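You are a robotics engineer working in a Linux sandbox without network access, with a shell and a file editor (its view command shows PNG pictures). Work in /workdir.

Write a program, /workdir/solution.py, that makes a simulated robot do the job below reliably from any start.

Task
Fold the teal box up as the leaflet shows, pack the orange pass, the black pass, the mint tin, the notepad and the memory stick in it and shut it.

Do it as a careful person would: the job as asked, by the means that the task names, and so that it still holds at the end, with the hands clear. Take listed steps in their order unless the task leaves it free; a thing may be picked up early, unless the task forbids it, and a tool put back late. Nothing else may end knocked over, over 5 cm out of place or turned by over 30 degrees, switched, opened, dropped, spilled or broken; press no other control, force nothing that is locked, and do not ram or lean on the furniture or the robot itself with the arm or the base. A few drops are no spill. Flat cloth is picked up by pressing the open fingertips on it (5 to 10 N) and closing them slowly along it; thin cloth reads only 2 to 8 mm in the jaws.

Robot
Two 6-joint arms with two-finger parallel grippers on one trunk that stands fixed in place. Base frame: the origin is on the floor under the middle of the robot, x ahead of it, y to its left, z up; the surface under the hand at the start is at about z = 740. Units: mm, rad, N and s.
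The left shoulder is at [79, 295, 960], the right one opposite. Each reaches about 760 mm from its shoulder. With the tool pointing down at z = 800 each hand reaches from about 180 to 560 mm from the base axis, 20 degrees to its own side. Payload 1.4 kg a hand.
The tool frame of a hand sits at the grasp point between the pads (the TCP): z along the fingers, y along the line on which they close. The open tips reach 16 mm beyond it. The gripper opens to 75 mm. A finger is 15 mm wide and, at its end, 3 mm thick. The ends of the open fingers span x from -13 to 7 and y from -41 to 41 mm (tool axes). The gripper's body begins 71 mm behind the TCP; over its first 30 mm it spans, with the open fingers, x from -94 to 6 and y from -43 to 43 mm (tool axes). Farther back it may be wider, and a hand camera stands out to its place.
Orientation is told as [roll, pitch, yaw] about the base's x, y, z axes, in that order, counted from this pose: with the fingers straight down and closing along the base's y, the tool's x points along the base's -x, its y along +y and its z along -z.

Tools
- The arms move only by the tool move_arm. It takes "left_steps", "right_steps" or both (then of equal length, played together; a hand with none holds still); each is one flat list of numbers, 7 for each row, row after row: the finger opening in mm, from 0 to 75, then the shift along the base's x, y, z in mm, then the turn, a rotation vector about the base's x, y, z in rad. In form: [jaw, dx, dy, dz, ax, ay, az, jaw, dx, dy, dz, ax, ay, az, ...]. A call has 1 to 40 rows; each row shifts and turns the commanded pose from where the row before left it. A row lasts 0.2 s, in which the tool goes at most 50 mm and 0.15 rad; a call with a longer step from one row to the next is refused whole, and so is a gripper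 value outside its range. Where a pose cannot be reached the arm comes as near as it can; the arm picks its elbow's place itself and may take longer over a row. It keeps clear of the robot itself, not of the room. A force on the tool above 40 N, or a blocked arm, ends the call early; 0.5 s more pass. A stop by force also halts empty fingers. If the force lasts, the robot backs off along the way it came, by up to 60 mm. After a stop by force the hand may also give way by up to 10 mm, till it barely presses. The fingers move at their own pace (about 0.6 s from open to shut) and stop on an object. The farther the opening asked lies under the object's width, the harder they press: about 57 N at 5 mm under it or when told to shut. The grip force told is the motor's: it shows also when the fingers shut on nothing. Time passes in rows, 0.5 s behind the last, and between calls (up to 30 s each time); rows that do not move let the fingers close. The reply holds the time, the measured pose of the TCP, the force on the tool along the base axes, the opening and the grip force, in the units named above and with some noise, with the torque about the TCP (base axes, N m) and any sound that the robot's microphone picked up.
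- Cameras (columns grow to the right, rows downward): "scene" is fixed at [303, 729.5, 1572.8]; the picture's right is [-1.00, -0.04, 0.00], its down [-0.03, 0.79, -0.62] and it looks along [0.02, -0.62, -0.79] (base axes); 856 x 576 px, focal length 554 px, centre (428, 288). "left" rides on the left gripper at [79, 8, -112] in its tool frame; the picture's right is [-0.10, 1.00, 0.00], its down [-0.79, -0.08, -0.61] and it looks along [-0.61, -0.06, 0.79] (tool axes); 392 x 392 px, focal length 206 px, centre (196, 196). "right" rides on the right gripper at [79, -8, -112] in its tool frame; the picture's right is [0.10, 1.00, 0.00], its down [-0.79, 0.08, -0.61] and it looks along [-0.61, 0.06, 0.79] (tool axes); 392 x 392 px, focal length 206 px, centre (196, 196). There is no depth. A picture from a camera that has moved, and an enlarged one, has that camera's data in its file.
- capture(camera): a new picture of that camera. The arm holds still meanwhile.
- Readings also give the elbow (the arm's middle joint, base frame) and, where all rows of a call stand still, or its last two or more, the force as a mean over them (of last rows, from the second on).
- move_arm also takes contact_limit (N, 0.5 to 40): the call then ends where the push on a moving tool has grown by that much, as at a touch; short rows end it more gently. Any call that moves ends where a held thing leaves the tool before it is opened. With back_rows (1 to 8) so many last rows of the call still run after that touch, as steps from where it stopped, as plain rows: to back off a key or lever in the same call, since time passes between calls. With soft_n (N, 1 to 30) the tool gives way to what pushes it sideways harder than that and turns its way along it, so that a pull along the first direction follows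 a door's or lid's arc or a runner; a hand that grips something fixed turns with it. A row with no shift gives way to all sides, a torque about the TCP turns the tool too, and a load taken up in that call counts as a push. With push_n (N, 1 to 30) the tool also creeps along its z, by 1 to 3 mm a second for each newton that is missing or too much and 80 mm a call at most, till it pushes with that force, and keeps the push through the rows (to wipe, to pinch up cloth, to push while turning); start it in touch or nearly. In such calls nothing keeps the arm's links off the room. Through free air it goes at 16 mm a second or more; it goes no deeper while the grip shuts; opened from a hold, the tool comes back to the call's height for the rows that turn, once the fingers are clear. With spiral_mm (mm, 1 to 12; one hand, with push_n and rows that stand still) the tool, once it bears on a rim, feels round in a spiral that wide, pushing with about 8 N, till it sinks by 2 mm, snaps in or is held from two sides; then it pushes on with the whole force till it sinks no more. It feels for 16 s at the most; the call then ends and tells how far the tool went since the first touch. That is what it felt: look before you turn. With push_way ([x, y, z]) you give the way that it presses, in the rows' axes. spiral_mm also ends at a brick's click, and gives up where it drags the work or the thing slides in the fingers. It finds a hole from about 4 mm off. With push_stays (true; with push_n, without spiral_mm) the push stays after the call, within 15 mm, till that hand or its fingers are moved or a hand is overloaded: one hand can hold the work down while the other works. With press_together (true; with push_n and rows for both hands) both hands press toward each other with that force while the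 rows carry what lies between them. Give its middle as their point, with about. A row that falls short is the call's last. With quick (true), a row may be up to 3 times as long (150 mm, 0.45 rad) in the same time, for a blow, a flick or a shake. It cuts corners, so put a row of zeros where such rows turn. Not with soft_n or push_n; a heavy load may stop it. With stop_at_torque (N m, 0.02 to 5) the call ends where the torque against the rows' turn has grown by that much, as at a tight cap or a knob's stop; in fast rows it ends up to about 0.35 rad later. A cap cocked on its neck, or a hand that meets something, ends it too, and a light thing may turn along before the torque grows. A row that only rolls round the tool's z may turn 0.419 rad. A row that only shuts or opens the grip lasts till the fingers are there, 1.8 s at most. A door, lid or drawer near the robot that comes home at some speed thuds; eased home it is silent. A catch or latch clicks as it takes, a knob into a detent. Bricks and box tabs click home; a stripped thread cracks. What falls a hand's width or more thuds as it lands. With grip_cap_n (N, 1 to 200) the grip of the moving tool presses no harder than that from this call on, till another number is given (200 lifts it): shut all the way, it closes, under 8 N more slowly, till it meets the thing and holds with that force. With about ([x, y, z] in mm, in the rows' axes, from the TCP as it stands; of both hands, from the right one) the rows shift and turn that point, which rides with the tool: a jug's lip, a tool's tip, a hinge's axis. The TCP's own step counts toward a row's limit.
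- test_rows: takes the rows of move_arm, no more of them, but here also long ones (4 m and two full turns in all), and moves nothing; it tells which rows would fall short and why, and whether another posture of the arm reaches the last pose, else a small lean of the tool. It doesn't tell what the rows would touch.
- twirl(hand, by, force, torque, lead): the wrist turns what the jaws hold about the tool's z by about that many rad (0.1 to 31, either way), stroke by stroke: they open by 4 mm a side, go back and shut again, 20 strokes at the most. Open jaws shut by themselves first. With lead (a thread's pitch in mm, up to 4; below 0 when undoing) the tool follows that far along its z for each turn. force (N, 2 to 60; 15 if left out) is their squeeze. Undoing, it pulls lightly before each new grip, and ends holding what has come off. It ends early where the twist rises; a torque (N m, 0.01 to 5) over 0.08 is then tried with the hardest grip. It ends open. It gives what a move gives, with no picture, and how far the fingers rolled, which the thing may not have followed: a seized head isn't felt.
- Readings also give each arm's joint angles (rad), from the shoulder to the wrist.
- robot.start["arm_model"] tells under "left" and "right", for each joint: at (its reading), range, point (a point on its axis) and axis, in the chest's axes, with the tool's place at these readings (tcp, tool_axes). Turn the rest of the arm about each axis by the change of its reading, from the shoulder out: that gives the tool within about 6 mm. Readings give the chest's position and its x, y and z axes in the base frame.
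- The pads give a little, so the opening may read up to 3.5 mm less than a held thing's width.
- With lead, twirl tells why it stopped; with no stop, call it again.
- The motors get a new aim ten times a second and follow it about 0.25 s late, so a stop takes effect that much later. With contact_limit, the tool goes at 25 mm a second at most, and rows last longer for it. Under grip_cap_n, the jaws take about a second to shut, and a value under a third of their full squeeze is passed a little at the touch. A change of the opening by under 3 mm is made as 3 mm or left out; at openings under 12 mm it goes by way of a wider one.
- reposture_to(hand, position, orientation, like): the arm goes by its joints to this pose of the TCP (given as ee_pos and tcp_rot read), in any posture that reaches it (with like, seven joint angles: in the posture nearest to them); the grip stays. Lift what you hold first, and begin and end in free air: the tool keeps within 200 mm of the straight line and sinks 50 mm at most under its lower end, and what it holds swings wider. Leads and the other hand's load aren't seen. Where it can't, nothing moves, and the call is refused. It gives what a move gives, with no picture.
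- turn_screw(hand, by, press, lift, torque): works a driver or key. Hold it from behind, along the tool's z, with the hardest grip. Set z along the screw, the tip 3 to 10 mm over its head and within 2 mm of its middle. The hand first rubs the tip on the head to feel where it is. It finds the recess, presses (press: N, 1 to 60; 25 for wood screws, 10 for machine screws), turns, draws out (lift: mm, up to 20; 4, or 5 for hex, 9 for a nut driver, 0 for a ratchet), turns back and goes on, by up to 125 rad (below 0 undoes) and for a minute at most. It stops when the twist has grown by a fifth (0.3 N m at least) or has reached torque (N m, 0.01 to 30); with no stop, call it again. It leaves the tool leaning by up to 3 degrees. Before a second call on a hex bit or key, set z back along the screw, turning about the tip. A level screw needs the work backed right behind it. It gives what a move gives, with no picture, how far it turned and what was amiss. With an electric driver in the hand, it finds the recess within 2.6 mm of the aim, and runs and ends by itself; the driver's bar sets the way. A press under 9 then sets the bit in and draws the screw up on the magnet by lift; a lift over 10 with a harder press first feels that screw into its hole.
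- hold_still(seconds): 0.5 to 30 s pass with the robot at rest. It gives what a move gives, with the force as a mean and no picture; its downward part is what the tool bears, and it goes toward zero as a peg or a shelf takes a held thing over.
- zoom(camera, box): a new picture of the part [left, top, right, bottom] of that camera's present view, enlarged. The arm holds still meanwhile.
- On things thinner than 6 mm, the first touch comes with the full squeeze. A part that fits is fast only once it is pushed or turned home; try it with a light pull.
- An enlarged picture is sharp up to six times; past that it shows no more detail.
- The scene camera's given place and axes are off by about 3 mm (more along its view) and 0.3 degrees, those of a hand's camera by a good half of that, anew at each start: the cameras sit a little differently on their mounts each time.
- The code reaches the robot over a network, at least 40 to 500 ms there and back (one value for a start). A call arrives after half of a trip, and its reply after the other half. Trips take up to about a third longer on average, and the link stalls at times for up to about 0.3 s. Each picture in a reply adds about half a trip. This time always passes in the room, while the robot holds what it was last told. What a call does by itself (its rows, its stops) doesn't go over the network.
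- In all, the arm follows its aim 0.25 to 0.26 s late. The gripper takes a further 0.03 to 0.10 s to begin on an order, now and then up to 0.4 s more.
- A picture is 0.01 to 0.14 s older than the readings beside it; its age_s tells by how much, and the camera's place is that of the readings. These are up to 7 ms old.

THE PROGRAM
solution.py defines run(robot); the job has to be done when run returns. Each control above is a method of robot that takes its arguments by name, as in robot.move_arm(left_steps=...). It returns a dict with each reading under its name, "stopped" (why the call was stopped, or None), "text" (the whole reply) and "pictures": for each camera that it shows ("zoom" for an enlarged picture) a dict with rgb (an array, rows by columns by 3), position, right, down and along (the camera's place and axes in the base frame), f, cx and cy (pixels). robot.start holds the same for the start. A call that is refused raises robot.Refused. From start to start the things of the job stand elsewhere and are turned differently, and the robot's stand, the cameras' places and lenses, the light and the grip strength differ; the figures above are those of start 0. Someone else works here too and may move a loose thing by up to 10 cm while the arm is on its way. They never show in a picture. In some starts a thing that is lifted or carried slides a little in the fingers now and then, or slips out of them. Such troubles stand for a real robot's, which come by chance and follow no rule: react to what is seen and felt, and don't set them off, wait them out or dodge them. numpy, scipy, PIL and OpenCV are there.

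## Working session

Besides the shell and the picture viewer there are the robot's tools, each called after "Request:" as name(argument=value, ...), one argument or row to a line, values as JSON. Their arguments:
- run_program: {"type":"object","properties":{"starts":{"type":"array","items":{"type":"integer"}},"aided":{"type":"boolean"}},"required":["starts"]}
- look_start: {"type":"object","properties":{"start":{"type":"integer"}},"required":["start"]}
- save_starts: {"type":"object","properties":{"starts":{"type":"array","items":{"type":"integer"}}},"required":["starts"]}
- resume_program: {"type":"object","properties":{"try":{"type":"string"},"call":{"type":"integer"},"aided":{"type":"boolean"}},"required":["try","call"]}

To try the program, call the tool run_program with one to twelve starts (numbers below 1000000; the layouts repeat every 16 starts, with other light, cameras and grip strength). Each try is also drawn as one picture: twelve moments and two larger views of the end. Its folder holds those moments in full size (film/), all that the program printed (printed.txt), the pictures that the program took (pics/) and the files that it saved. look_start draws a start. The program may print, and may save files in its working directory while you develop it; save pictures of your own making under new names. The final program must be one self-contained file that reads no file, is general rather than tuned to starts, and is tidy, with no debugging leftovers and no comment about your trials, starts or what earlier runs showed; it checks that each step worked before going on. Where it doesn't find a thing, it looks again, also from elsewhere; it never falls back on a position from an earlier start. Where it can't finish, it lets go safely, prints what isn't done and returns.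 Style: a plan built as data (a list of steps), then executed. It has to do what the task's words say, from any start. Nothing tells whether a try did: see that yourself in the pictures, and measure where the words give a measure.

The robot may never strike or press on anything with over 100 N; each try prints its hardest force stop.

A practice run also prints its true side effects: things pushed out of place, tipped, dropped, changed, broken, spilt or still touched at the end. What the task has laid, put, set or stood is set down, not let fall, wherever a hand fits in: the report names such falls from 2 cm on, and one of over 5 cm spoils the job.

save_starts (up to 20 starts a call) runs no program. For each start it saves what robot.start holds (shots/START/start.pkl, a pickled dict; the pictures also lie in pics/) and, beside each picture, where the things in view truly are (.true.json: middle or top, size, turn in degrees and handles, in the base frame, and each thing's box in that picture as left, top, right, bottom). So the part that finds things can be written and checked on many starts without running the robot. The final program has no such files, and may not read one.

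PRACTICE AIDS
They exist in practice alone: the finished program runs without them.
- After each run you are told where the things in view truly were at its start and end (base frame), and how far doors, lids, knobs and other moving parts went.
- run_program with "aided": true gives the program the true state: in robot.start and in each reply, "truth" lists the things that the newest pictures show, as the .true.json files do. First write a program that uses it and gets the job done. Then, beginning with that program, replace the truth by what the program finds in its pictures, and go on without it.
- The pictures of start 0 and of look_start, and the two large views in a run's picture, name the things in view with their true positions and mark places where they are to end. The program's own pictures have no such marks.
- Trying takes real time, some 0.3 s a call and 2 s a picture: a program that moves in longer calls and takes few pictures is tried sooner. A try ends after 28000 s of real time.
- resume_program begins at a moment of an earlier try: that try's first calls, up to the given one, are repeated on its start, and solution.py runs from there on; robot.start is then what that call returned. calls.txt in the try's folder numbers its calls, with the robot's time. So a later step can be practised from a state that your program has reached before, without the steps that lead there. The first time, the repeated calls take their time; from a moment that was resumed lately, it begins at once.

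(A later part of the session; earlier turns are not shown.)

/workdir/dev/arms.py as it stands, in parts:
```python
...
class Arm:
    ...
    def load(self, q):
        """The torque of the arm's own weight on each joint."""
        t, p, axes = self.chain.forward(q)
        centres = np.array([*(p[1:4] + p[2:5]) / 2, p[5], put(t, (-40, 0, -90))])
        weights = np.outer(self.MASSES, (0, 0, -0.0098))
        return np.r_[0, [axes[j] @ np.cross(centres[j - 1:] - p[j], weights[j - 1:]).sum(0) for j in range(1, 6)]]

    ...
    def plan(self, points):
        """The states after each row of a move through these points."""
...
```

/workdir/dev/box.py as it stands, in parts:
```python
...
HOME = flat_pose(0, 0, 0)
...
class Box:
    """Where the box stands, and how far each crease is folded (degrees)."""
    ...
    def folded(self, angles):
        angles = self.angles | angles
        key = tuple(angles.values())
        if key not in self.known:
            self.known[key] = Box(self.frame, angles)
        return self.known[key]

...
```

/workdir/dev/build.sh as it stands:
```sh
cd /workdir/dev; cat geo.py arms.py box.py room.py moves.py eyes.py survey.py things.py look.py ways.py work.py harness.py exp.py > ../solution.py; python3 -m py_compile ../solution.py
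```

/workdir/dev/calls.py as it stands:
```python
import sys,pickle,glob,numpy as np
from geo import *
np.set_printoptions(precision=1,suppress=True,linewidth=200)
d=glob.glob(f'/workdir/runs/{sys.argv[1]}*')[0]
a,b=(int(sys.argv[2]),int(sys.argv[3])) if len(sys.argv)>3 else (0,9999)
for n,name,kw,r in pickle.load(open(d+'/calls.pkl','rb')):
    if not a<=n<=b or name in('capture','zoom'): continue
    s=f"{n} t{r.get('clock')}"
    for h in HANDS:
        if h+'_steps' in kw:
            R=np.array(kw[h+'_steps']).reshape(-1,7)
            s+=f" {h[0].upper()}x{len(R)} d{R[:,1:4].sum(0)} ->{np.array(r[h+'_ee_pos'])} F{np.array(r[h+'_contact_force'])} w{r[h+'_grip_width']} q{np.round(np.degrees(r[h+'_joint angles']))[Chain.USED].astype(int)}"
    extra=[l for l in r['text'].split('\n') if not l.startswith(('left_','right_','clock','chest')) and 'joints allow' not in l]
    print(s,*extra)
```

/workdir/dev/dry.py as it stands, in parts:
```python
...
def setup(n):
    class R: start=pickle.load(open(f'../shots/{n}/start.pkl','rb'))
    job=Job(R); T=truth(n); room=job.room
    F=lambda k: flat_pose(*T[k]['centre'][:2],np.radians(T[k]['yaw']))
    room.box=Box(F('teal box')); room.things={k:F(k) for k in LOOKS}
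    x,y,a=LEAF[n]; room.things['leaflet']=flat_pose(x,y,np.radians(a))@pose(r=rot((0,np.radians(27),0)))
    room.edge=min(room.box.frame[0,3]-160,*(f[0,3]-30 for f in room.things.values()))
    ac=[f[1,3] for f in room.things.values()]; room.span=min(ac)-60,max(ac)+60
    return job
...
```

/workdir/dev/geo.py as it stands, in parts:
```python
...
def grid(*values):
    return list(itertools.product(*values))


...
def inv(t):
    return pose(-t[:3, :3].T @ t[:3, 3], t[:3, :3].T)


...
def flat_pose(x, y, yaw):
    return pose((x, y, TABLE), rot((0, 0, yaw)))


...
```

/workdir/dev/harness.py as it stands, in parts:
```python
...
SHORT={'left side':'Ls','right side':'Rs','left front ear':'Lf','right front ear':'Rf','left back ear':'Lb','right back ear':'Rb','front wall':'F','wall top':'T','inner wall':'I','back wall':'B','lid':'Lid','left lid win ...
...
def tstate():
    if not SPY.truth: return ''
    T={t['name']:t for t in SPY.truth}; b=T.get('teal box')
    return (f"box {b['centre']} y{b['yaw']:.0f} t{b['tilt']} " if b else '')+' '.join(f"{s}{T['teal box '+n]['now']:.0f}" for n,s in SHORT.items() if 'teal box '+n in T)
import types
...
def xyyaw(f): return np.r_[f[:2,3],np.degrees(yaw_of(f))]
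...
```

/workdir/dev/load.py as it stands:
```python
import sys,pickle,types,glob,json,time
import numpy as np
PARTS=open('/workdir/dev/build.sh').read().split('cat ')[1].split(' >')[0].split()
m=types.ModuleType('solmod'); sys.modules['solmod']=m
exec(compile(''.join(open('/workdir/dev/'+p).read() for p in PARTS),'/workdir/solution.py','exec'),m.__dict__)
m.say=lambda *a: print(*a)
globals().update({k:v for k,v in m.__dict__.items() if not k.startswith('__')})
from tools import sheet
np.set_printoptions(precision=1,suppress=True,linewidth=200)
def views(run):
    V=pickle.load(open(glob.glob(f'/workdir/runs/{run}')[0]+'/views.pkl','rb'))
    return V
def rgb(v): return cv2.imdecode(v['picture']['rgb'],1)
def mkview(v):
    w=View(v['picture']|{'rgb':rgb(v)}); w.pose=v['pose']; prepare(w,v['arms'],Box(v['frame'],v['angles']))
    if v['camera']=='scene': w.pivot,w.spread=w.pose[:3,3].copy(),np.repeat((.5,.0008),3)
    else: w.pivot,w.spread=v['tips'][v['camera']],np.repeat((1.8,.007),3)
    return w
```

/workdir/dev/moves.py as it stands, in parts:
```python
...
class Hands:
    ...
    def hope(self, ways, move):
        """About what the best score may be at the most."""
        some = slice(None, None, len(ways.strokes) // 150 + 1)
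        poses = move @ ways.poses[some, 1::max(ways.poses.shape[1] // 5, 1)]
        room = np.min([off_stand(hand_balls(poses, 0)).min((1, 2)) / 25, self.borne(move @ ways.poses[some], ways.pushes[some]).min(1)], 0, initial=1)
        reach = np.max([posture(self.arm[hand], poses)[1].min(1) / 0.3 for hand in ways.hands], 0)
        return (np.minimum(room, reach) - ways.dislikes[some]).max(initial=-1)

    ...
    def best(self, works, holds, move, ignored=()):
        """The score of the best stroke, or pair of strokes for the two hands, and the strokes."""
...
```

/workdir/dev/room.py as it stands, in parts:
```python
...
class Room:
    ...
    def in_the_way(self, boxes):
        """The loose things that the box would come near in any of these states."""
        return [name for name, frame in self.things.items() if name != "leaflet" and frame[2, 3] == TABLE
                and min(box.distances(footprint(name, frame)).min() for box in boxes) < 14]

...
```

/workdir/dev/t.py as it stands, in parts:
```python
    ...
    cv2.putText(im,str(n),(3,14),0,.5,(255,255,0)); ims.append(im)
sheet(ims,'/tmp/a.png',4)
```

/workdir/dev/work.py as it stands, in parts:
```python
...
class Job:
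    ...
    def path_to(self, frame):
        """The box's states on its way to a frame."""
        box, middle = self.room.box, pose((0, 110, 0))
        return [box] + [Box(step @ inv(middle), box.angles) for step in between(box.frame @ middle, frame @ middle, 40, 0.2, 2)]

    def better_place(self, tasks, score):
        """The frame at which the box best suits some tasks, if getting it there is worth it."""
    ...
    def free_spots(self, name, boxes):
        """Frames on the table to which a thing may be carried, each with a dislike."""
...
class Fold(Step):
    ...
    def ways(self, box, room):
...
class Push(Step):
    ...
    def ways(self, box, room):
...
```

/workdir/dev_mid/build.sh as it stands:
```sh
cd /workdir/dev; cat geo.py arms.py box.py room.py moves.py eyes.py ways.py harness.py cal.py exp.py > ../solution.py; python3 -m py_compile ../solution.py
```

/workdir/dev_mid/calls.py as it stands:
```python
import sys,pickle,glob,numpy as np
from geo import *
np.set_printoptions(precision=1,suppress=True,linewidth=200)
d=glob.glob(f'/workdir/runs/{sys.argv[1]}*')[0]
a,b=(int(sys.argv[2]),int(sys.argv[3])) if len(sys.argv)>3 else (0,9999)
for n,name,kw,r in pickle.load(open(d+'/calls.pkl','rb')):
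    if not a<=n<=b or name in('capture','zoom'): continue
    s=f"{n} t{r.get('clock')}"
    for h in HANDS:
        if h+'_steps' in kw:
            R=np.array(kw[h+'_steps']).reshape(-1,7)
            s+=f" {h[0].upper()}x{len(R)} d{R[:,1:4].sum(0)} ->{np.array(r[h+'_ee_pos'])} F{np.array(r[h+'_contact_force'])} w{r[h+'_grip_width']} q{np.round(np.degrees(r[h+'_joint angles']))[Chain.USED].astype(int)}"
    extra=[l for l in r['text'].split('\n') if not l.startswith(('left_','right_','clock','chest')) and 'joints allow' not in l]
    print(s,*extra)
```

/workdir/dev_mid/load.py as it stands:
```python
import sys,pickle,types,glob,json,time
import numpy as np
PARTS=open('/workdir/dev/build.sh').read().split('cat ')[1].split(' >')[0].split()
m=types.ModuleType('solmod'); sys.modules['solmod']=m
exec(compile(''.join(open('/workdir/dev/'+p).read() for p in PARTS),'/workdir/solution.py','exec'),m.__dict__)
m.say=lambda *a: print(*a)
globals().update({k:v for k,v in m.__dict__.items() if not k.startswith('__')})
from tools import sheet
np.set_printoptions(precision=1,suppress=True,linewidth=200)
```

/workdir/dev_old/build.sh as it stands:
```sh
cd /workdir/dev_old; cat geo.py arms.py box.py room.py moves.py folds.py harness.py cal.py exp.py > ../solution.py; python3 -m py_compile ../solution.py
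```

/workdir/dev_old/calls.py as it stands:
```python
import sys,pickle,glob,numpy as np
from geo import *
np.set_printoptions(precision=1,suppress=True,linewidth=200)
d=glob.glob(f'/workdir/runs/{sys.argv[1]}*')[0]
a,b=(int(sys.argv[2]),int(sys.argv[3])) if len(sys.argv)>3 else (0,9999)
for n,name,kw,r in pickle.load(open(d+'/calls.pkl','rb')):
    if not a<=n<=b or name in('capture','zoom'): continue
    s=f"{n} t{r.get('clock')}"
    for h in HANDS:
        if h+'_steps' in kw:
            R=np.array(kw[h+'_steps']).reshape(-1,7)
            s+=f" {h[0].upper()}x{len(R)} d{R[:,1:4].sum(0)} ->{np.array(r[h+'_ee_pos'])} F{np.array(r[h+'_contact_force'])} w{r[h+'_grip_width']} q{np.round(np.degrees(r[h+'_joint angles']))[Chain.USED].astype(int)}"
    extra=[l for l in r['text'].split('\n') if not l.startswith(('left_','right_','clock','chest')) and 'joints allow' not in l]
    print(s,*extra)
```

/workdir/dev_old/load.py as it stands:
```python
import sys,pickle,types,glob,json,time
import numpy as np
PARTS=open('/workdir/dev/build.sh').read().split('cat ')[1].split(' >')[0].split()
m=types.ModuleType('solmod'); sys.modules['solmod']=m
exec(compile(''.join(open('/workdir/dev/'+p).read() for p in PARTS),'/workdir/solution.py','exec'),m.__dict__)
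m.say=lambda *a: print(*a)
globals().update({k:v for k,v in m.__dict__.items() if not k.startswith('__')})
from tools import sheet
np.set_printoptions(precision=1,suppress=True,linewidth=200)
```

View /workdir/runs/082_start36/film.png

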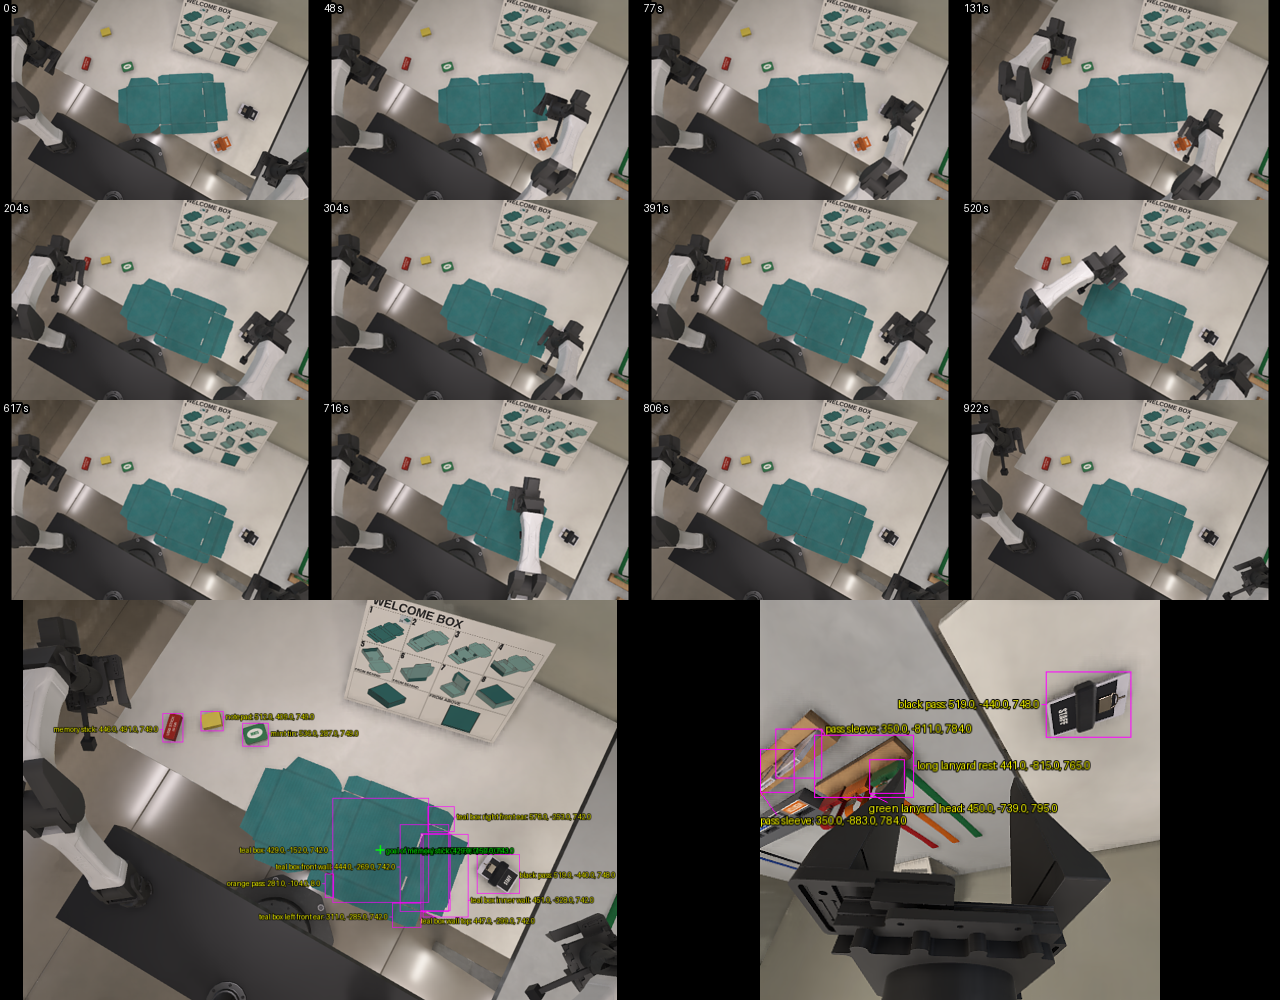

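```bash
cd /workdir/runs; sed -n '/STEP 19/,$p' 082_start35/log.txt | grep -v "^  \|^Trace" | cut -c1-170 | sed -n '1,4p;14,50p'; echo; sed -n '/STEP 15/,/STEP 16/p' 082_start39/log.txt | cut -c1-170 | grep -v TROUBLE; grep -h "seat\|home" 082_start{35,40,42,43,45,47}/log.txt | cut -c1-130
```

```text
[612] STEP 19 RaiseBack back wall t 1476 cpu 83
[612]  settle [0.88, 1.0, 0.92, 0.46, -1.0, 0.71, 0.78] l('left lid wing', 12) r(60, -35, 45, 18, 45) [375. -60. -10.]
[612]  slide 1.0 l(-60, 275, 0, 0, 0) r(-55, -45, 0, 0, 0)
[622]  see lrs 255/354 380,-78,-9 e0,0,0 l-1,1,0 r-1,0,0
[651]   spot ora r 0.83 323,-92,172 e2,1 z751
[651] STEP 21 Pack black pass t 1578 cpu 91
[653]   spot bla r 0.95 395,-573,114 e1,1 z748
[653]  carry black pass right 21 lean 12.0 [ 436. -108.  171.]
[655]   spot bla r 0.91 395,-574,112 e1,0 z748
[657]   grip 20.5 [-1.  5. -3.]
[660]  see rs 171/266 386,-80,-9 e7,-1,0 r4,-1,2 B5~1(13)!
[665]   spot bla r 0.94 430,-108,172 e2,1 z751
[665] STEP 22 Pack mint tin t 1615 cpu 93
[667]   spot min l 0.87 274,259,-120 e2,2 z749
[667]  carry mint tin left 47 lean 0.0 [358. -19. 171.]
[670]   spot min l 0.93 273,258,-120 e0,1 z749
[672]   grip 46.6 [ 3. -2.  2.]
[675]  see ls 182/248 387,-80,-9 e7,-2,0 l2,0,0 B5~1(13)!
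[680]   spot ora l 0.81 322,-93,172 e1,0 z751
[680]   spot min l 0.96 353,-15,170 e1,0 z752
[680] STEP 23 Pack notepad t 1653 cpu 94
[682]   spot not l 0.92 375,340,-22 e0,-2 z749
[682]  carry notepad left 51 lean 12.0 [434. -30. 171.]
[686]   grip 58.7 [-14.  -5. -12.]
[686] TROUBLE the notepad isn't gripped as meant
[687] STOP None ["left  row 1 (row 1: the arm can't take that pose from this posture; short by 0.0 mm and 0.07 rad)"]
solmod.Trouble: the notepad can't be found
[725] END cpu 97 clock None

[401] STEP 15 RollIn front wall t 853 cpu 68
[401]  settle [0.77] r(90,) l(25, 55, 45, 34, 315) 
[406]  see lrs 325/431 340,-79,12 e0,0,0 l0,2,-1 r0,-3,2
[409]   roll 35.8 90.5 96.7 52.2 [ 1.  2. -5.]
[410]   swung 13.4 90.5 69.6 110.4 [  0.   2. -11.]
[411]   pinch 8.7 90.0 69.6 110.5 [  0.   3. -12.]
[414] LEFT 6 8
[418]   seat 9.2 10.1 7.8 89.9 69.5 109.0  [2.8, -0.2, 31.2]
[420]   seat 6.5 8.7 33.5 89.9 71.2 108.9  [9.4, 2.6, 31.4]
[421] LEFT 16 18
[425]   seat 8.6 8.4 54.2 90.0 70.3 109.8  [12.2, 2.4, 31.2]
[426] STOP stopped in row 1 (right hand): the force on the tool passed its limit at 82 N (the readings are from after the stop); the commanded pose is now the measured on
[435]  see lrs 74/256 343,-96,13 e2,-9,0 l0,-1,0 r6,1,-1 F45~25(88)! T51~35(155)! Ls82~1(90) Lf81~3(90)!
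[438]  see lrsr 90/391 337,-91,12 e-4,0,-1 l0,0,0 r3,1,-1 r0,1,3 F77~3(52)! T12~5(115)! Ls80~2(90)! Rs81~1(90)! Lf81~3(88)
[441]  see lrsrl 155/554 337,-93,12 e-4,-3,-1 l0,1,0 r6,1,-1 r0,0,1 l-5,-1,5 F51~7(52) T69~15(115)! Lf82~3(88)
[444]  see lrsrlr 384/660 341,-94,12 e0,-4,0 l0,0,0 r5,1,-1 r0,-3,1 l-1,-2,3 r0,-2,1 F55~1(52) T111~1(115) Lf81~3(88)
[444]  settle [0.74] r(90,) l(25, 55, 45, 34, 315) 
[449]  see lrs 346/440 341,-90,13 e0,0,0 l-1,2,0 r-1,-2,2 Lf81~3(88)
[452]   roll 37.5 80.3 42.7 69.7 [ -0.   5. -38.]
[453]   swung 6.4 68.5 52.9 66.0 [  3.  -6. -40.]
[454]   pinch 6.7 68.5 53.1 65.8 [  3.  -3. -43.]
[459]  see lrs 333/467 342,-91,13 e0,1,0 l-1,2,-1 r0,-3,1 F42~1(44) T116~1(115) Lf81~3(87)
[459]  settle [0.75] r(90,) l(25, 55, 45, 34, 315) 
[463]   roll 36.7 81.3 42.1 70.7 [ -1.   6. -37.]
[464]   swung 8.1 70.3 53.5 65.4 [  2.  -5. -39.]
[465]   pinch 8.1 69.9 55.1 63.9 [  2.  -2. -42.]
[469] STOP stopped in row 10 (right hand): the force on the tool passed its limit at 42 N (the readings are from after the stop); the commanded pose is now the measured o
[478]  see lrs 185/247 343,-89,12 e1,0,0 l1,2,0 r1,-2,1 F52~1(52) T114~2(115) Lf81~3(89)
[478]  settle [0.75] r(90,) l(25, 55, 45, 34, 315) 
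[483]  see lrs 368/453 342,-89,12 e0,1,0 l0,1,-1 r0,-3,1 Lf81~3(89)
[486]   roll 36.7 88.4 67.9 87.6 [ 3.  5. -1.]
[487]   swung 13.4 90.5 68.7 111.3 [ 2.  2. -6.]
[488]   pinch 9.0 90.1 68.4 111.6 [ 3.  3. -7.]
[491] LEFT 6 8
[495]   seat 9.2 10.1 6.1 89.9 69.5 109.1  [1.8, -1.2, 30.4]
[497]   seat 6.5 9.0 23.4 89.7 80.2 100.2 heard: click, click [13.1, 3.8, 29.3]
[498] STOP stopped in row 2 (right hand): the force on the tool passed its limit at 60 N (the readings are from after the stop); the commanded pose is now the measured on
[507]  see lrs 172/258 343,-88,12 e0,0,0 l1,1,1 r-1,-1,2
[507] STEP 16 Fold right lid wing t 1070 cpu 77
[432]   seat 9.2 9.9 8.3 89.9 69.6 108.9  [3.2, -0.7, 29.7]
[434]   seat 6.5 9.9 10.3 89.9 69.5 109.1  [4.2, 1.6, 30.0]
[436]   seat 8.6 9.5 9.5 89.5 89.1 91.4 heard: click, click [6.6, 2.1, 29.3]
[437]   home 14.3 89.5 89.8 89.4 [0.8, 1.0, 29.2]
[440]   seat 9.2 10.3 7.6 89.9 69.6 108.7  [5.9, -0.2, 29.7]
[442]   seat 6.5 9.1 21.3 89.6 80.9 99.5 heard: click, click [9.2, 1.6, 29.4]
[443]   home 14.1 90.4 90.5 88.8 [3.4, -0.2, 30.1]
[487]   seat 9.2 10.0 8.9 89.9 69.6 108.8  [4.1, 1.0, 30.8]
[489]   seat 6.5 8.9 19.1 89.6 80.9 99.5 heard: click, click [10.9, -2.0, 28.0]
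[490]   home 14.0 90.4 90.1 89.1 [4.2, 1.0, 28.6]
[465]   seat 9.2 10.5 7.5 89.8 70.0 107.7  [2.5, 0.8, 29.6]
[467]   seat 6.5 9.5 21.5 89.6 80.2 100.2 heard: click, click [13.5, 3.4, 28.9]
[442]   seat 9.2 10.5 10.8 89.8 70.0 107.4  [7.9, -0.6, 29.0]
[444]   seat 6.5 9.2 11.3 89.6 89.9 90.6 heard: click, click [6.9, -0.1, 28.9]
[445]   home 14.3 90.5 91.0 88.2 [2.5, -0.8, 29.2]
[432]   seat 9.2 10.2 4.2 89.8 69.7 108.7  [5.6, -0.3, 29.1]
[434]   seat 6.5 9.0 21.9 89.7 80.3 100.1 heard: click, click [13.1, 4.0, 27.7]
[435]   home 14.0 90.1 89.6 89.9 [5.3, 0.5, 28.4]
```

```bash
cd /workdir/dev; cat > vw.py <<'EOF'
from load import *
# ./py vw.py RUN call,call,... [cols]
V=views(sys.argv[1]); want=[int(x) for x in sys.argv[2].split(',')]; ims=[]
for v in V:
    if v['n'] in want:
        im=rgb(v); s=392/im.shape[0]; im=cv2.resize(im,None,fx=s,fy=s); cv2.putText(im,f"{v['n']}{v['camera'][0]}",(5,20),0,.7,(255,255,0),2); ims.append(im)
        T={t['name']:t for t in v['truth'] or []}
        print(v['n'],v['camera'],T.get('teal box',{}).get('centre'),' '.join(f"{s}{T['teal box '+n]['now']:.0f}" for n,s in SHORT.items() if 'teal box '+n in T))
c=int(sys.argv[3]) if len(sys.argv)>3 else 3
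rows=[np.hstack(ims[i:i+c]) for i in range(0,len(ims),c)]; w=max(r.shape[1] for r in rows)
cv2.imwrite('/tmp/a.png',np.vstack([np.pad(r,((0,0),(0,w-r.shape[1]),(0,0))) for r in rows])[...,::-1])
EOF
./py vw.py 082_start35 670,680,682,684,691,692,693,694; python calls.py 082_start35 681 690 | cut -c1-220
```

```text
670 left [377.0, -76.0, 741.0] Ls90 Lb94 Rb99 T90 B13 Lid-2 Lw90 Rw92 Fl76
680 left [377.0, -76.0, 741.0] Ls90 Rs90 Lf90 Lb94 Rb99 F90 T90 I90 B13
682 left [392.0, -8.0, 741.0] Ls90 Rs90 Lb93 Rb99 B11 Lid-4 Lw90 Rw92 Fl61
684 left [393.0, 3.0, 741.0] Ls90 Rs90 Lb93 Rb99 B7 Lid-4 Lw90 Rw92 Fl59
694 left [467.0, -2.0, 741.0] Ls90 Rs90 Lb93 Rb99 B7 Lid-4 Lw90 Rw92 Fl21
681 t1657.3 Lx12 d[ 38.2 373.  -39.7] ->[394.2 343.2 816.5] F[ 5.9  1.6 -0.8] w74.8 q[ -8  29 106  41  89  -2]
683 t1661.0 Lx9 d[-20.4   2.4  -7.2] ->[373.2 343.3 810.7] F[ 3.7 -1.  -0.5] w74.8 q[-10  17 125  27  98  55]
685 t1665.0 Lx11 d[ -3.2  -0.5 -49.9] ->[379.9 348.3 777.7] F[-3.1  0.3 11.6] w74.8 q[-10  23 127  17  99  55]
686 t1672.2 Lx7 d[0. 0. 0.] ->[385.8 348.8 777.1] F[-3.1  0.5  9.9] w58.7 q[-10  23 127  16  98  54]
687 t1674.5 Lx4 d[0. 0. 0.] ->[388.5 349.  781.9] F[ 1.5 -0.4  1.1] w70.4 q[-10  22 127  16  98  54] left hand out of reach, approached as far as the arm can: row 1 (row 1: the arm can't take that pose from this posture;
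688 t1676.5 Lx5 d[  6.6  -0.5 111.4] ->[374.6 345.8 868.8] F[ 1.6  0.5 -1.9] w70.4 q[-10   7 122  35  98  54]
689 t1678.3 Rx4 d[ 0.1 -0.  -0. ] ->[ 256.8 -466.2  987. ] F[-0.5  0.9 -0.7] w75.0 q[-35   7  96  80  90 -34]
690 t1679.5 Rx1 d[ 3.  -1.7 11.4] ->[ 259.  -467.8 1000.5] F[-3.3  2.6 -2.6] w75.0 q[-35   7  92  82  90 -34]
```

View /tmp/a.png

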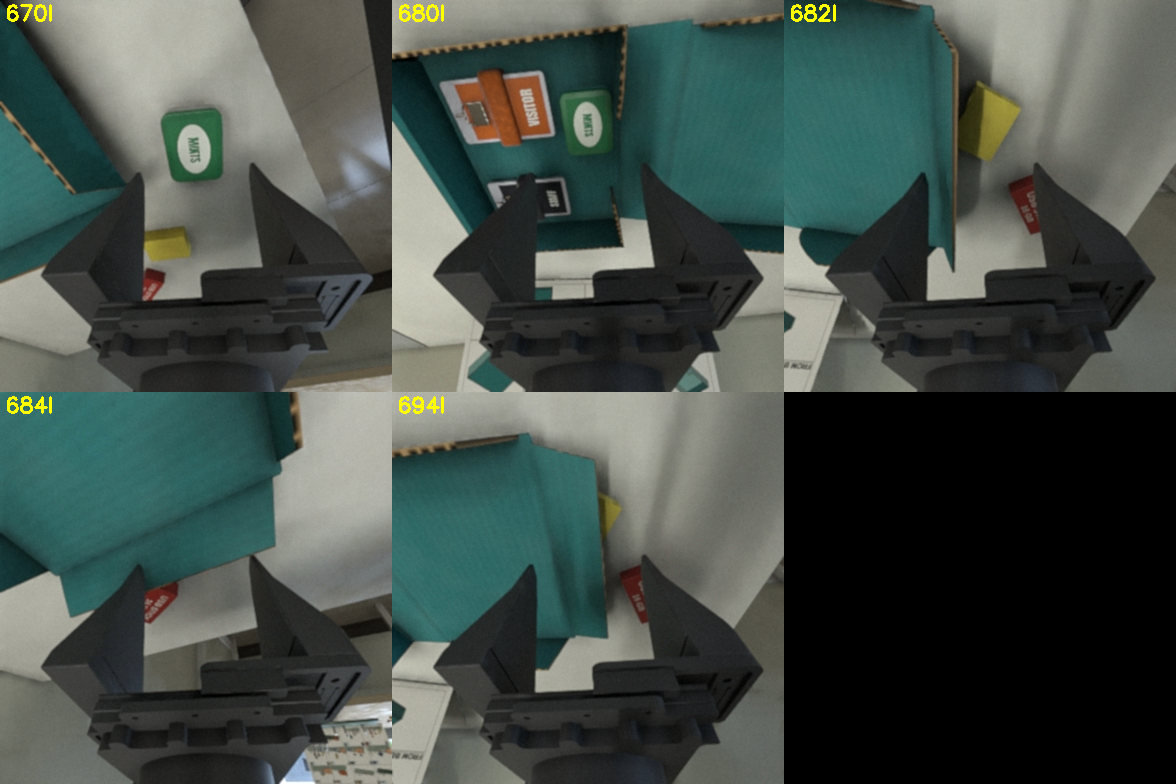

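```bash
cd /workdir/dev; cat eyes.py; cat vt.py | head -60
```

```text
# ---------------------------------------------------------------- seeing the box in any state

def edge_marks(spacing=6.0):
    """Points on the panels' edges: the panel, the point and the outward normal in its axes, and whether the edge is cut."""
    flat, marks = Box(np.eye(4)), []
    for k, (name, (parent, _, _, outline)) in enumerate(PANELS.items()):
        children = [j for j, panel in enumerate(PANELS.values()) if panel[0] == name]
        corners = np.c_[outline, np.zeros(len(outline))]
        for a, b in zip(corners, np.roll(corners, -1, 0)):
            length, out = np.linalg.norm(b - a), np.cross(UP, unit(b - a))
            for p in a + np.outer(np.linspace(4, length - 4, int(length / spacing)), unit(b - a)):
                shared = (flat.distances(put(flat.poses[name], p))[children] < 0.1).any()
                on_tab = name == "inner wall" and p[0] > 50 and 38 < abs(p[1]) < 79
                if length > 8 and not shared and not on_tab:
                    marks.append((k, p, out, parent is None or p[0] > 0.01))
    return [np.array(column) for column in zip(*marks)]


def lineage(name):
    return [name] + lineage(PANELS[name][0]) if name else []


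MARK_PANEL, MARK_POINT, MARK_OUT, MARK_CUT = edge_marks()
CARRIES = np.array([[crease in lineage(name) for crease in NAMES[1:]] for name in NAMES])


def placed_marks(box):
    """The edge marks and their outward normals in the room."""
    r = box.stack[MARK_PANEL, :3, :3]
    return np.einsum("njk,nk->nj", r, MARK_POINT) + box.stack[MARK_PANEL, :3, 3], np.einsum("njk,nk->nj", r, MARK_OUT)


def silhouette(box, view, camera, scale=1, some=True):
    mask = np.zeros(view.teal[::scale, ::scale].shape, np.uint8)
    corners = put(inv(camera), box.corners())
    px = (view.project(corners, np.eye(4)) * 16 / scale).astype(np.int32)
    for polygon in px[(corners[..., 2].min(1) > 5) & some]:
        cv2.fillConvexPoly(mask, cv2.convexHull(polygon), 1, shift=4)
    return mask


def in_sight(box, points, own, eye):
    """Whether the eye sees each point past all panels but its own."""
    local = box.local(np.r_[points, [eye]])
    start, way = local[:-1], local[-1] - local[:-1]
    t = -start[..., 2] / np.where(np.abs(way[..., 2]) < 1e-6, 1e-6, way[..., 2])
    hit = start[..., :2] + t[..., None] * way[..., :2]
    blocked = (t > 0) & (t < 1) & ((hit > BOUNDS[:, 0, :2]) & (hit < BOUNDS[:, 1, :2])).all(-1)
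    blocked[np.arange(len(points)), own] = False
    return ~blocked.any(1)


class Edges:
    """The box's edge marks as one camera sees them."""

    def __init__(self, box, view, camera):
        self.box, self.view, self.camera = box, view, camera
        self.points, self.out = placed_marks(box)
        self.normal = box.stack[MARK_PANEL, :3, 2]
        self.ray = unit(camera[:3, 3] - self.points)
        self.px = view.project(self.points, camera)
        self.seen = view.inside(self.px, 5) & (sample(view.hidden, self.px) < 0.1)
        rims = np.flatnonzero(self.seen & MARK_CUT & (self.points[:, 2] > TABLE + 9) & (dot(self.out, self.ray) > 0.45))
        self.rims = rims[in_sight(box, self.points[rims], MARK_PANEL[rims], camera[:3, 3])]

    def match(self, reach):
        """Finds the outline and the brown rims near where they should be: marks, points, pixels, normals, marks looked for."""
        view, along = self.view, np.cross(self.normal, self.out)
        tangent = view.project(self.points + along, self.camera) - self.px
        n = unit(tangent[:, ::-1] * (1, -1))
        across = unit(np.cross(along, self.ray))
        size = dot(view.project(self.points + across, self.camera) - self.px, n)
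        mask = silhouette(self.box, view, self.camera)
        behind, before = (sample(mask, self.px + side * n * (3 + 2 * np.abs(size))[:, None]) for side in (-1, 1))
        side = np.where(behind > before, 1, -1)
        n, across = n * side[:, None], across * (side * np.sign(size))[:, None]
        outline = np.flatnonzero(self.seen & (np.abs(behind - before) > 0.9) & (~MARK_CUT | (dot(across, self.out) > 0.1))
                                 & (sample(mask, self.px + n * (1.5 + 1.2 * np.abs(size))[:, None]) < 0.5))
        rims = self.rims[(behind * before)[self.rims] > 0.9]
        face = np.where(MARK_CUT[:, None], self.normal * np.sign(dot(self.normal, self.ray))[:, None], across)
        reach = round(max(2.5, reach * np.median(np.r_[np.abs(size[outline]), 1])))
        i, ends = teal_ends(view, self.px[outline] + n[outline] * np.abs(size[outline, None]), n[outline], reach)
        j, lines = brown_lines(view, self.px[rims], n[rims], tangent[rims], reach)
        marks = np.r_[outline[i], rims[j]]
        points = np.r_[(self.points + face * CARD / 2)[outline[i]], self.points[rims[j]]]
        return marks, points, np.r_[ends, lines], n[marks], np.r_[outline, rims]


def teal_ends(view, px, n, reach):
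    """Where the teal gives way to something lighter along each normal: which were found, and their pixels."""
    steps = np.arange(-reach - 4, reach + 4.01, 0.5)
    lines = px[:, None] + steps[:, None] * n[:, None]
    tint, teal, warmth, shown = (sliding_window_view(values, 17, 1) for values in (
        sample(view.tint, lines), sample(view.teal, lines) > 0.5, sample(view.warmth, lines), view.inside(lines) & (sample(view.hidden, lines) < 0.5)))
    ends = teal[..., 3:9].all(-1) & ~teal[..., 9:].any(-1) & shown.all(-1) & (warmth[..., 12:].mean(-1) > 0.36)
    found = np.flatnonzero(ends.any(1))
    k = np.where(ends, np.abs(steps[8:-8]), np.inf)[found].argmin(1)
    high, low = tint[found, k, 1:5].mean(1, keepdims=True), tint[found, k, 14:].mean(1, keepdims=True).clip(0)
    share = np.clip((tint[found, k, 3:14] - low) / np.maximum(high - low, 1), 0, 1).sum(1)
    return found, px[found] + n[found] * (steps[k + 3] - 0.25 + 0.5 * share)[:, None]


def brown_lines(view, px, n, tangent, reach):
    """Where a brown line on teal crosses each normal: which were found, and their pixels."""
    steps = np.arange(-reach - 3, reach + 3.01, 0.5)
    lines = px[:, None] + steps[:, None] * n[:, None]
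    ridge = sliding_window_view(np.mean([sample(view.ridge, lines + mm * tangent[:, None]) for mm in (-3, -1, 1, 3)], 0), 13, 1)
    k = (ridge[..., 3:10].mean(-1) * (1 - 0.3 * np.abs(steps[6:-6]) / reach)).argmax(1)
    ridge = ridge[np.arange(len(k)), k]
    found = np.flatnonzero((ridge[:, 4:9].max(1) > 0.08) & (k > 0) & (k < len(steps) - 13))
    middle = (ridge[found] ** 2 @ np.arange(13) / 2) / (ridge[found] ** 2).sum(1)
    return found, px[found] + n[found] * (steps[k[found]] + middle)[:, None]


def prepare(view, arms, box):
    """Marks in a picture where the arms may be, and what speaks for and against the box."""
    for centres in arms:
        local = put(inv(view.pose), centres)
        for part in PARTS:
            part = [k for k in part if local[k, 2] > 20]
            if part:
                cloud = local[part, None] + (RADII[part] + 4 + local[part, 2] / 80)[:, None, None] * SPIKES
                cv2.fillConvexPoly(view.hidden, cv2.convexHull(view.project(cloud.reshape(-1, 3), np.eye(4)).astype(np.int32)), 1)
    kernel = cv2.getStructuringElement(cv2.MORPH_ELLIPSE, (11, 11))
    solid = cv2.morphologyEx(view.teal, cv2.MORPH_CLOSE, kernel)
    view.ridge = cv2.morphologyEx(view.warmth, cv2.MORPH_TOPHAT, kernel) * solid
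    for slot in put(box.frame, SLOTS) if box.angles["front wall"] < 75 else ():
        if in_sight(box, slot, 0, view.pose[:3, 3]).any() and put(inv(view.pose), slot)[:, 2].min() > 20:
            cv2.fillConvexPoly(view.ridge, cv2.convexHull(view.project(slot).astype(np.int32)), 0)
    view.near_ridge = cv2.GaussianBlur(cv2.dilate(np.clip(view.ridge / 0.12 - 0.4, 0, 1), np.ones((5, 5))), (0, 0), 2)
    view.vote = (solid - (1 - solid) * (1 - view.hidden) * np.clip(view.red / 50 - 0.4, 0, 1))[::2, ::2].copy()


SLOTS = [grid((side * 35, side * 82), (-91, -79), [CARD]) for side in (-1, 1)]
SPIKES = unit(np.array([p for p in grid(*[(-1, 0, 1)] * 3) if any(p)], float))
_F = len(FINGER_BALLS)
PARTS = [range(_F), range(_F, FINGERS), range(FINGERS, FINGERS + 12), range(FINGERS + 12, FINGERS + 16), range(FINGERS + 16, FINGERS + 20),
         range(FINGERS + 20, FINGERS + 22), range(FINGERS + 21, FINGERS + 28)]


def likeness(box, views):
    """How well a state of the box explains the pictures (about mm2 of card)."""
    total = 0.0
    for view in views:
        edges = Edges(box, view, view.pose)
        total += (view.vote * silhouette(box, view, view.pose, 2)).sum() * view.grain
        total += 40 * (sample(view.near_ridge, edges.px[edges.rims]) - 0.3).sum()
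    return total


def varied(box, change):
    """The box with its place, its yaw and its angles changed (mm and degrees)."""
    frame = flat_pose(*(box.frame[:2, 3] + change[:2]), yaw_of(box.frame) + np.radians(change[2]))
    return Box(frame, {name: box.angles[name] + d for name, d in zip(NAMES[1:], change[3:])})


def search(box, views, ranges):
    """The state near a given one that looks most like the pictures, trying some angles over their whole ranges."""
    for view in views:
        view.grain = (2 * np.linalg.norm(view.pose[:3, 3] - box.frame[:3, 3]) / view.f) ** 2
    best = (likeness(box, views), box)
    better = lambda states: max([best] + [(likeness(state, views), state) for state in states], key=score_of)
    for step in (10, 4, 2):
        for _ in range(20):
            last, best = best, better(varied(best[1], side * step * way) for way in np.eye(3, 17) * [[1], [1], [0.3]] for side in (-1, 1))
            if best is last:
                break
        for names, (low, high) in ranges.items():
            names = np.atleast_1d(names)
            best = better(best[1].folded(dict.fromkeys(names, angle / len(names))) for angle in np.arange(low, high + 1, 3 + step / 2))
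    return best[1]


def correction(view, errors):
    return pose(errors[:3]) @ turn(view.pivot, errors[3:], 1)


def fit(start, expected, spread, views):
    """Fits the box, and small errors of the cameras, to the edges. Returns the box, its covariance, the cameras' corrections, and the marks sought and found."""
    loose = np.concatenate([spread, *[view.spread for view in views]])
    x = np.zeros(len(loose))
    x[:17] = np.r_[start.frame[:2, 3] - expected.frame[:2, 3], np.degrees(wrap(yaw_of(start.frame) - yaw_of(expected.frame))),
                   [start.angles[name] - expected.angles[name] for name in NAMES[1:]]]
    for reach in (12, 8, 5, 4, 3):
        box = varied(expected, x[:17])
        creases = np.array([box.creases[name] for name in NAMES[1:]])
        rows, offs, found, sought = [], [], [], []
        for k, view in enumerate(views):
            own = slice(17 + 6 * k, 23 + 6 * k)
            camera = correction(view, x[own]) @ view.pose
            marks, points, px, n, wanted = Edges(box, view, camera).match(reach)
            local = put(inv(camera), points)
            pull = np.c_[n, -dot(n, local[:, :2]) / local[:, 2]] * view.f / local[:, 2:] @ camera[:3, :3].T
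            row = np.zeros((len(marks), len(x)))
            row[:, :3] = np.c_[pull[:, :2], np.radians(np.cross(points - box.frame[:3, 3], pull)[:, 2])]
            row[:, 3:17] = np.radians(dot(np.cross(points[:, None] - creases[:, :3, 3], creases[:, :3, 1]), pull[:, None])) * CARRIES[MARK_PANEL[marks]]
            row[:, own] = -np.c_[pull, np.cross(points - view.pivot, pull)]
            noise = np.hypot(0.5, 0.5 * view.f / local[:, 2])
            rows.append(row / noise[:, None])
            offs.append(dot(px - view.project(points, camera), n) / noise)
            found.append(marks)
            sought.append(wanted)
        rows, offs, found, sought = map(np.concatenate, (rows, offs, found, sought))
        step = np.zeros(len(x))
        for _ in range(4):
            weights = 0.25 / (1 + ((offs - rows @ step) / (reach - 1)) ** 2) ** 2
            covariance = np.linalg.inv(rows.T * weights @ rows + np.diag(loose ** -2.0))
            step = covariance @ (rows.T @ (weights * offs) - x / loose ** 2)
        x += step
    good = np.abs(offs - rows @ step) < 2
    count = lambda marks: np.bincount(MARK_PANEL[marks], minlength=len(NAMES))
    corrections = [correction(view, errors) for view, errors in zip(views, x[17:].reshape(-1, 6))]
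    return varied(expected, x[:17]), covariance[:17, :17], corrections, count(sought), count(found[good])
from load import *
def true_box(vs):
    T={t['name']:t for v in vs for t in v['truth']}; v=vs[-1]
    ang={n:T['teal box '+n]['now'] for n in NAMES if 'teal box '+n in T}
    box=Box(v['frame'],v['angles']|ang); local=Box(np.eye(4),box.angles)
    A=[local.creases[n][:2,3] for n in ang]; B=[T['teal box '+n]['pivot'][:2] for n in ang]
    if 'teal box' in T: A.append((0,0)); B.append(T['teal box']['centre'][:2])
    A,B=np.array(A),np.array(B); a,b=A-A.mean(0),B-B.mean(0)
    yaw=np.arctan2((a[:,0]*b[:,1]-a[:,1]*b[:,0]).sum(),(a*b).sum())
    return Box(flat_pose(*(B.mean(0)-rot((0,0,yaw))[:2,:2]@A.mean(0)),yaw),box.angles),ang
n,(h,_)=pickle.load(open('/workdir/runs/053_start0/ck_317.pkl','rb'))
SC=[1,np.eye(4)]
def mkview(v):
    w=View(v['picture']); w.pose=v['pose']
    prepare(w,[balls(h.arm[k],*v['arms'][k])[0] for k in HANDS])
    if v['camera']=='scene': w.pivot=w.pose[:3,3].copy(); w.spread=vec(3,3,3,.005,.005,.005)*SC[0]; w.pose=SC[1]@w.pose
    else: w.spread=vec(1.5,1.5,1.5,.007,.007,.007); w.pivot=put(v['arms'][v['camera']][0],TIP)
    return w
def groups(run):
    V=pickle.load(open(glob.glob(f'../runs/{run}*')[0]+'/views.pkl','rb')); G=[]
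    for v in V:
        if G and v['n']==G[-1][-1]['n']+1: G[-1].append(v)
        else: G.append([v])
    return G
def draw(box,w,c):
    cam=pose(c[:3])@turn(w.pivot,c[3:],1)@w.pose; e=Edges(box,w,cam); marks,points,px,nn,wanted=e.match(3)
    im=np.clip(w.rgb*1.2,0,255).astype('u1'); im[...,2]=np.where(w.hidden>0,np.minimum(im[...,2].astype(int)+70,255),im[...,2])
    for k in wanted:
        if k not in marks: cv2.circle(im,e.px[k].round().astype(int),2,(255,0,0),-1)
    for p in px: cv2.circle(im,p.round().astype(int),1,(255,255,0),-1)
    return cv2.resize(im,(im.shape[1]*392//im.shape[0],392),interpolation=cv2.INTER_AREA)[:,:392] if im.shape[0]==392 else cv2.resize(im,(582,392),interpolation=cv2.INTER_AREA)[:,95:487]
cs=[]
for g in groups('053'):
    if g[-1]['camera']=='scene':
        tb,_=true_box(g); w=mkview(g[-1]); cs.append(fit(tb,tb,np.r_[.1,.1,.02,[2]*14],[w])[2][0])
c=np.median(cs,0); SC[:]=[.15,pose(c[:3])@turn(w.pivot,c[3:],1)]
if __name__=='__main__':
    rng=np.random.default_rng(0); ims=[]
    for run in sys.argv[1].split(','):
      prev=None
      for g in groups(run):
        tb,ang=true_box(g); t=time.time(); views=[mkview(v) for v in g]
        ex=varied(tb,np.r_[rng.normal(0,8,2),rng.normal(0,2.5),np.zeros(14)])
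        prev=prev or tb.angles; ch=[k for k in ang if abs(ang[k]-prev[k])>8]
        ex=ex.folded(prev); prev=prev|ang
        sp=np.r_[20,20,6,[60 if k in ch else 1.5 if abs(ex.angles[k])<3 else 4 for k in NAMES[1:]]]
        s=search(ex,views,{k:(-45 if 'ear' in k else 0,105) for k in ch}); t1=time.time()
        b,sd,cams,so,fo=fit(s,ex,sp,views)
        print(g[0]['n'],''.join(v['camera'][0] for v in g),'%.1f %.1f'%(t1-t,time.time()-t1),f'{fo.sum()}/{so.sum()}',gap(tb.frame,b.frame)[[0,1,5]]*(1,1,57),*[c[:3] for c,v in zip(cams,g) if v['camera']!='scene'],
              *[f'{SHORT[k]}{ang[k]:.0f}:{b.angles[k]-ang[k]:+.0f}({sd[2+NAMES.index(k)]:.0f})' for k in ang if k in ch or abs(b.angles[k]-ang[k])>3])
        if len(sys.argv)>2 and str(g[0]['n']) in sys.argv[2].split(','): ims+=[draw(b,w,c) for w,c in zip(views,cams)]
    if ims: sheet(ims,'/tmp/a.png',3)
```

```bash
cd /workdir/runs; for d in 080_start* 082_start*; do awk -v d=$d '/STEP/{st=$3} / see /&&/!/{ if (st>=19 && st<=29 || st==30 && !w) print d, st, $0 } /swing/{w=1}' $d/log.txt; done | cut -c1-150 | head -40
```

```text
080_start22 19 [684]  see lrs 276/379 399,-18,-22 e2,-1,0 l0,3,1 r-1,-1,1 Fl105~3(83)!
080_start22 30 [783]  see lrs 378/560 396,-19,-20 e2,-1,0 l1,1,0 r-2,-3,1 Lid12~1(-2)! Fl109~2(83)!
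080_start23 30 [744]  see lrs 434/620 359,-93,-10 e2,-2,0 l-1,3,0 r-1,-4,1 Lid19~1(-2)!
082_start35 21 [660]  see rs 171/266 386,-80,-9 e7,-1,0 r4,-1,2 B5~1(13)!
082_start35 22 [675]  see ls 182/248 387,-80,-9 e7,-2,0 l2,0,0 B5~1(13)!
082_start47 21 [612]  see rs 147/238 402,-69,9 e7,1,0 r3,0,2 B3~1(12)!
082_start47 23 [641]  see ls 187/245 401,-69,9 e6,1,0 l4,2,1 B3~1(12)!
082_start47 24 [655]  see ls 123/207 401,-69,9 e6,1,0 l4,2,1 B1~1(10)!
```

```bash
cd /workdir/dev; cat > /tmp/d.py <<'EOF'
from load import *
n,(job,plan,W)=pickle.load(open('/workdir/runs/082_start44/ck_11.pkl','rb'))
room=job.room; hands=job.hands
print(xyyaw(room.box.frame),{SHORT.get(k):round(v) for k,v in room.box.angles.items()},room.edge,room.span)
for k,f in room.things.items(): print(k,xyyaw(f),f[2,3])
box=Box(HOME,room.box.angles); tasks=[]
for s in plan[:2]: tasks.append(s.ways(box,room)); box=box.folded(s.result)
for x,y,yaw in grid((335,355,375),(-150,-90,-30,30),(-10,0,10,20)):
    f=flat_pose(x,y,np.radians(yaw)); sc=[hands.best(*t,f@inv(HOME))[0] for t in tasks]
    if min(sc)>0.3:
        cl=room.in_the_way(job.path_to(f)[1:]); print(x,y,yaw,np.round(sc,2),cl,[len(job.free_spots(k,job.path_to(f))) for k in cl],[round(hands.hope(w,f@inv(HOME)),2) for w in sum(tasks,())])
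print(job.better_place(tasks,-1))
EOF
./py /tmp/d.py; grep -h survey /workdir/runs/082_start44/log.txt
```

```text
[ 423.5 -116.7  -18.5] {None: 0, 'Ls': 85, 'Rs': 96, 'Lf': 83, 'Rf': -43, 'Lb': 95, 'Rb': -46, 'F': -2, 'T': 2, 'I': 2, 'B': -2, 'Lid': 2, 'Lw': -2, 'Rw': 2, 'Fl': -1} 247.24321948638527 (np.float64(-541.9617118564552), np.float64(506.17726589479753))
leaflet [633.6 -54.7 -15. ] 740.0
orange pass [ 277.2 -419.7   84. ] 740.0
black pass [ 408.5 -482.     3.5] 740.0
mint tin [ 301.5  267.  -149. ] 740.0
notepad [307.5 446.2 172. ] 740.0
memory stick [448.8 346.9 -56. ] 740.0
335 -150 0 [0.8 0.7] ['mint tin'] [18] [np.float64(1.0), np.float64(1.0), np.float64(0.88), np.float64(1.0)]
335 -150 10 [0.8 0.7] ['mint tin'] [18] [np.float64(1.0), np.float64(1.0), np.float64(0.88), np.float64(1.0)]
335 -90 -10 [0.8 0.7] ['mint tin'] [18] [np.float64(1.0), np.float64(1.0), np.float64(0.88), np.float64(1.0)]
335 -90 0 [0.8 0.7] ['mint tin'] [18] [np.float64(1.0), np.float64(1.0), np.float64(0.88), np.float64(1.0)]
335 -90 10 [0.8 0.7] ['mint tin'] [18] [np.float64(1.0), np.float64(1.0), np.float64(1.0), np.float64(1.0)]
335 -30 -10 [0.8 0.7] ['mint tin', 'memory stick'] [18, 18] [np.float64(1.0), np.float64(1.0), np.float64(0.88), np.float64(1.0)]
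335 -30 0 [0.8 0.7] ['mint tin', 'memory stick'] [18, 18] [np.float64(1.0), np.float64(1.0), np.float64(0.98), np.float64(1.0)]
335 -30 10 [0.8 0.7] ['mint tin'] [18] [np.float64(0.88), np.float64(1.0), np.float64(1.0), np.float64(1.0)]
335 30 -10 [0.8 0.7] ['mint tin', 'memory stick'] [18, 18] [np.float64(1.0), np.float64(1.0), np.float64(1.0), np.float64(1.0)]
335 30 0 [0.8 0.7] ['mint tin', 'memory stick'] [18, 18] [np.float64(0.88), np.float64(1.0), np.float64(1.0), np.float64(1.0)]
335 30 10 [0.8 0.7] ['mint tin', 'memory stick'] [18, 18] [np.float64(0.88), np.float64(1.0), np.float64(1.0), np.float64(1.0)]
355 -150 0 [0.4 0.7] [] [] [np.float64(1.0), np.float64(1.0), np.float64(0.88), np.float64(1.0)]
355 -150 10 [0.7 0.6] [] [] [np.float64(1.0), np.float64(1.0), np.float64(0.88), np.float64(1.0)]
355 -90 0 [0.8 0.7] ['mint tin'] [18] [np.float64(1.0), np.float64(1.0), np.float64(0.88), np.float64(1.0)]
355 -90 10 [0.8 0.7] ['mint tin'] [18] [np.float64(0.88), np.float64(1.0), np.float64(0.91), np.float64(1.0)]
355 -30 -10 [0.8 0.7] ['mint tin', 'memory stick'] [18, 18] [np.float64(1.0), np.float64(1.0), np.float64(0.88), np.float64(1.0)]
355 -30 0 [0.8 0.7] ['mint tin', 'memory stick'] [18, 18] [np.float64(0.88), np.float64(0.96), np.float64(0.88), np.float64(0.96)]
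355 -30 10 [0.8 0.7] ['mint tin', 'memory stick'] [18, 18] [np.float64(0.88), np.float64(0.96), np.float64(1.0), np.float64(0.96)]
355 30 -10 [0.8 0.7] ['mint tin', 'memory stick'] [18, 18] [np.float64(1.0), np.float64(0.96), np.float64(0.88), np.float64(0.96)]
355 30 0 [0.8 0.7] ['mint tin', 'memory stick'] [18, 18] [np.float64(0.88), np.float64(1.0), np.float64(1.0), np.float64(1.0)]
375 -90 0 [0.8 0.7] ['mint tin'] [18] [np.float64(0.88), np.float64(0.98), np.float64(0.88), np.float64(0.98)]
375 -90 10 [0.5 0.5] ['mint tin'] [18] [np.float64(0.88), np.float64(0.98), np.float64(0.88), np.float64(0.98)]
375 -30 -10 [0.4 0.7] ['mint tin', 'memory stick'] [18, 18] [np.float64(0.88), np.float64(0.96), np.float64(0.88), np.float64(0.96)]
375 -30 0 [0.8 0.7] ['mint tin', 'memory stick'] [18, 18] [np.float64(0.88), np.float64(0.96), np.float64(0.88), np.float64(0.95)]
375 30 -10 [0.8 0.7] ['mint tin', 'memory stick'] [18, 18] [np.float64(0.88), np.float64(0.96), np.float64(0.88), np.float64(0.96)]
375 30 0 [0.8 0.7] ['mint tin', 'memory stick'] [18, 18] [np.float64(0.88), np.float64(0.96), np.float64(0.88), np.float64(0.96)]
None
[55] survey edge 247 lea[634. -55. -15.] ora[ 277. -420.   84.] bla[ 409. -482.    4.] min[ 302.  267. -149.] not[308. 446. 172.] mem[449. 347. -56.]
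```

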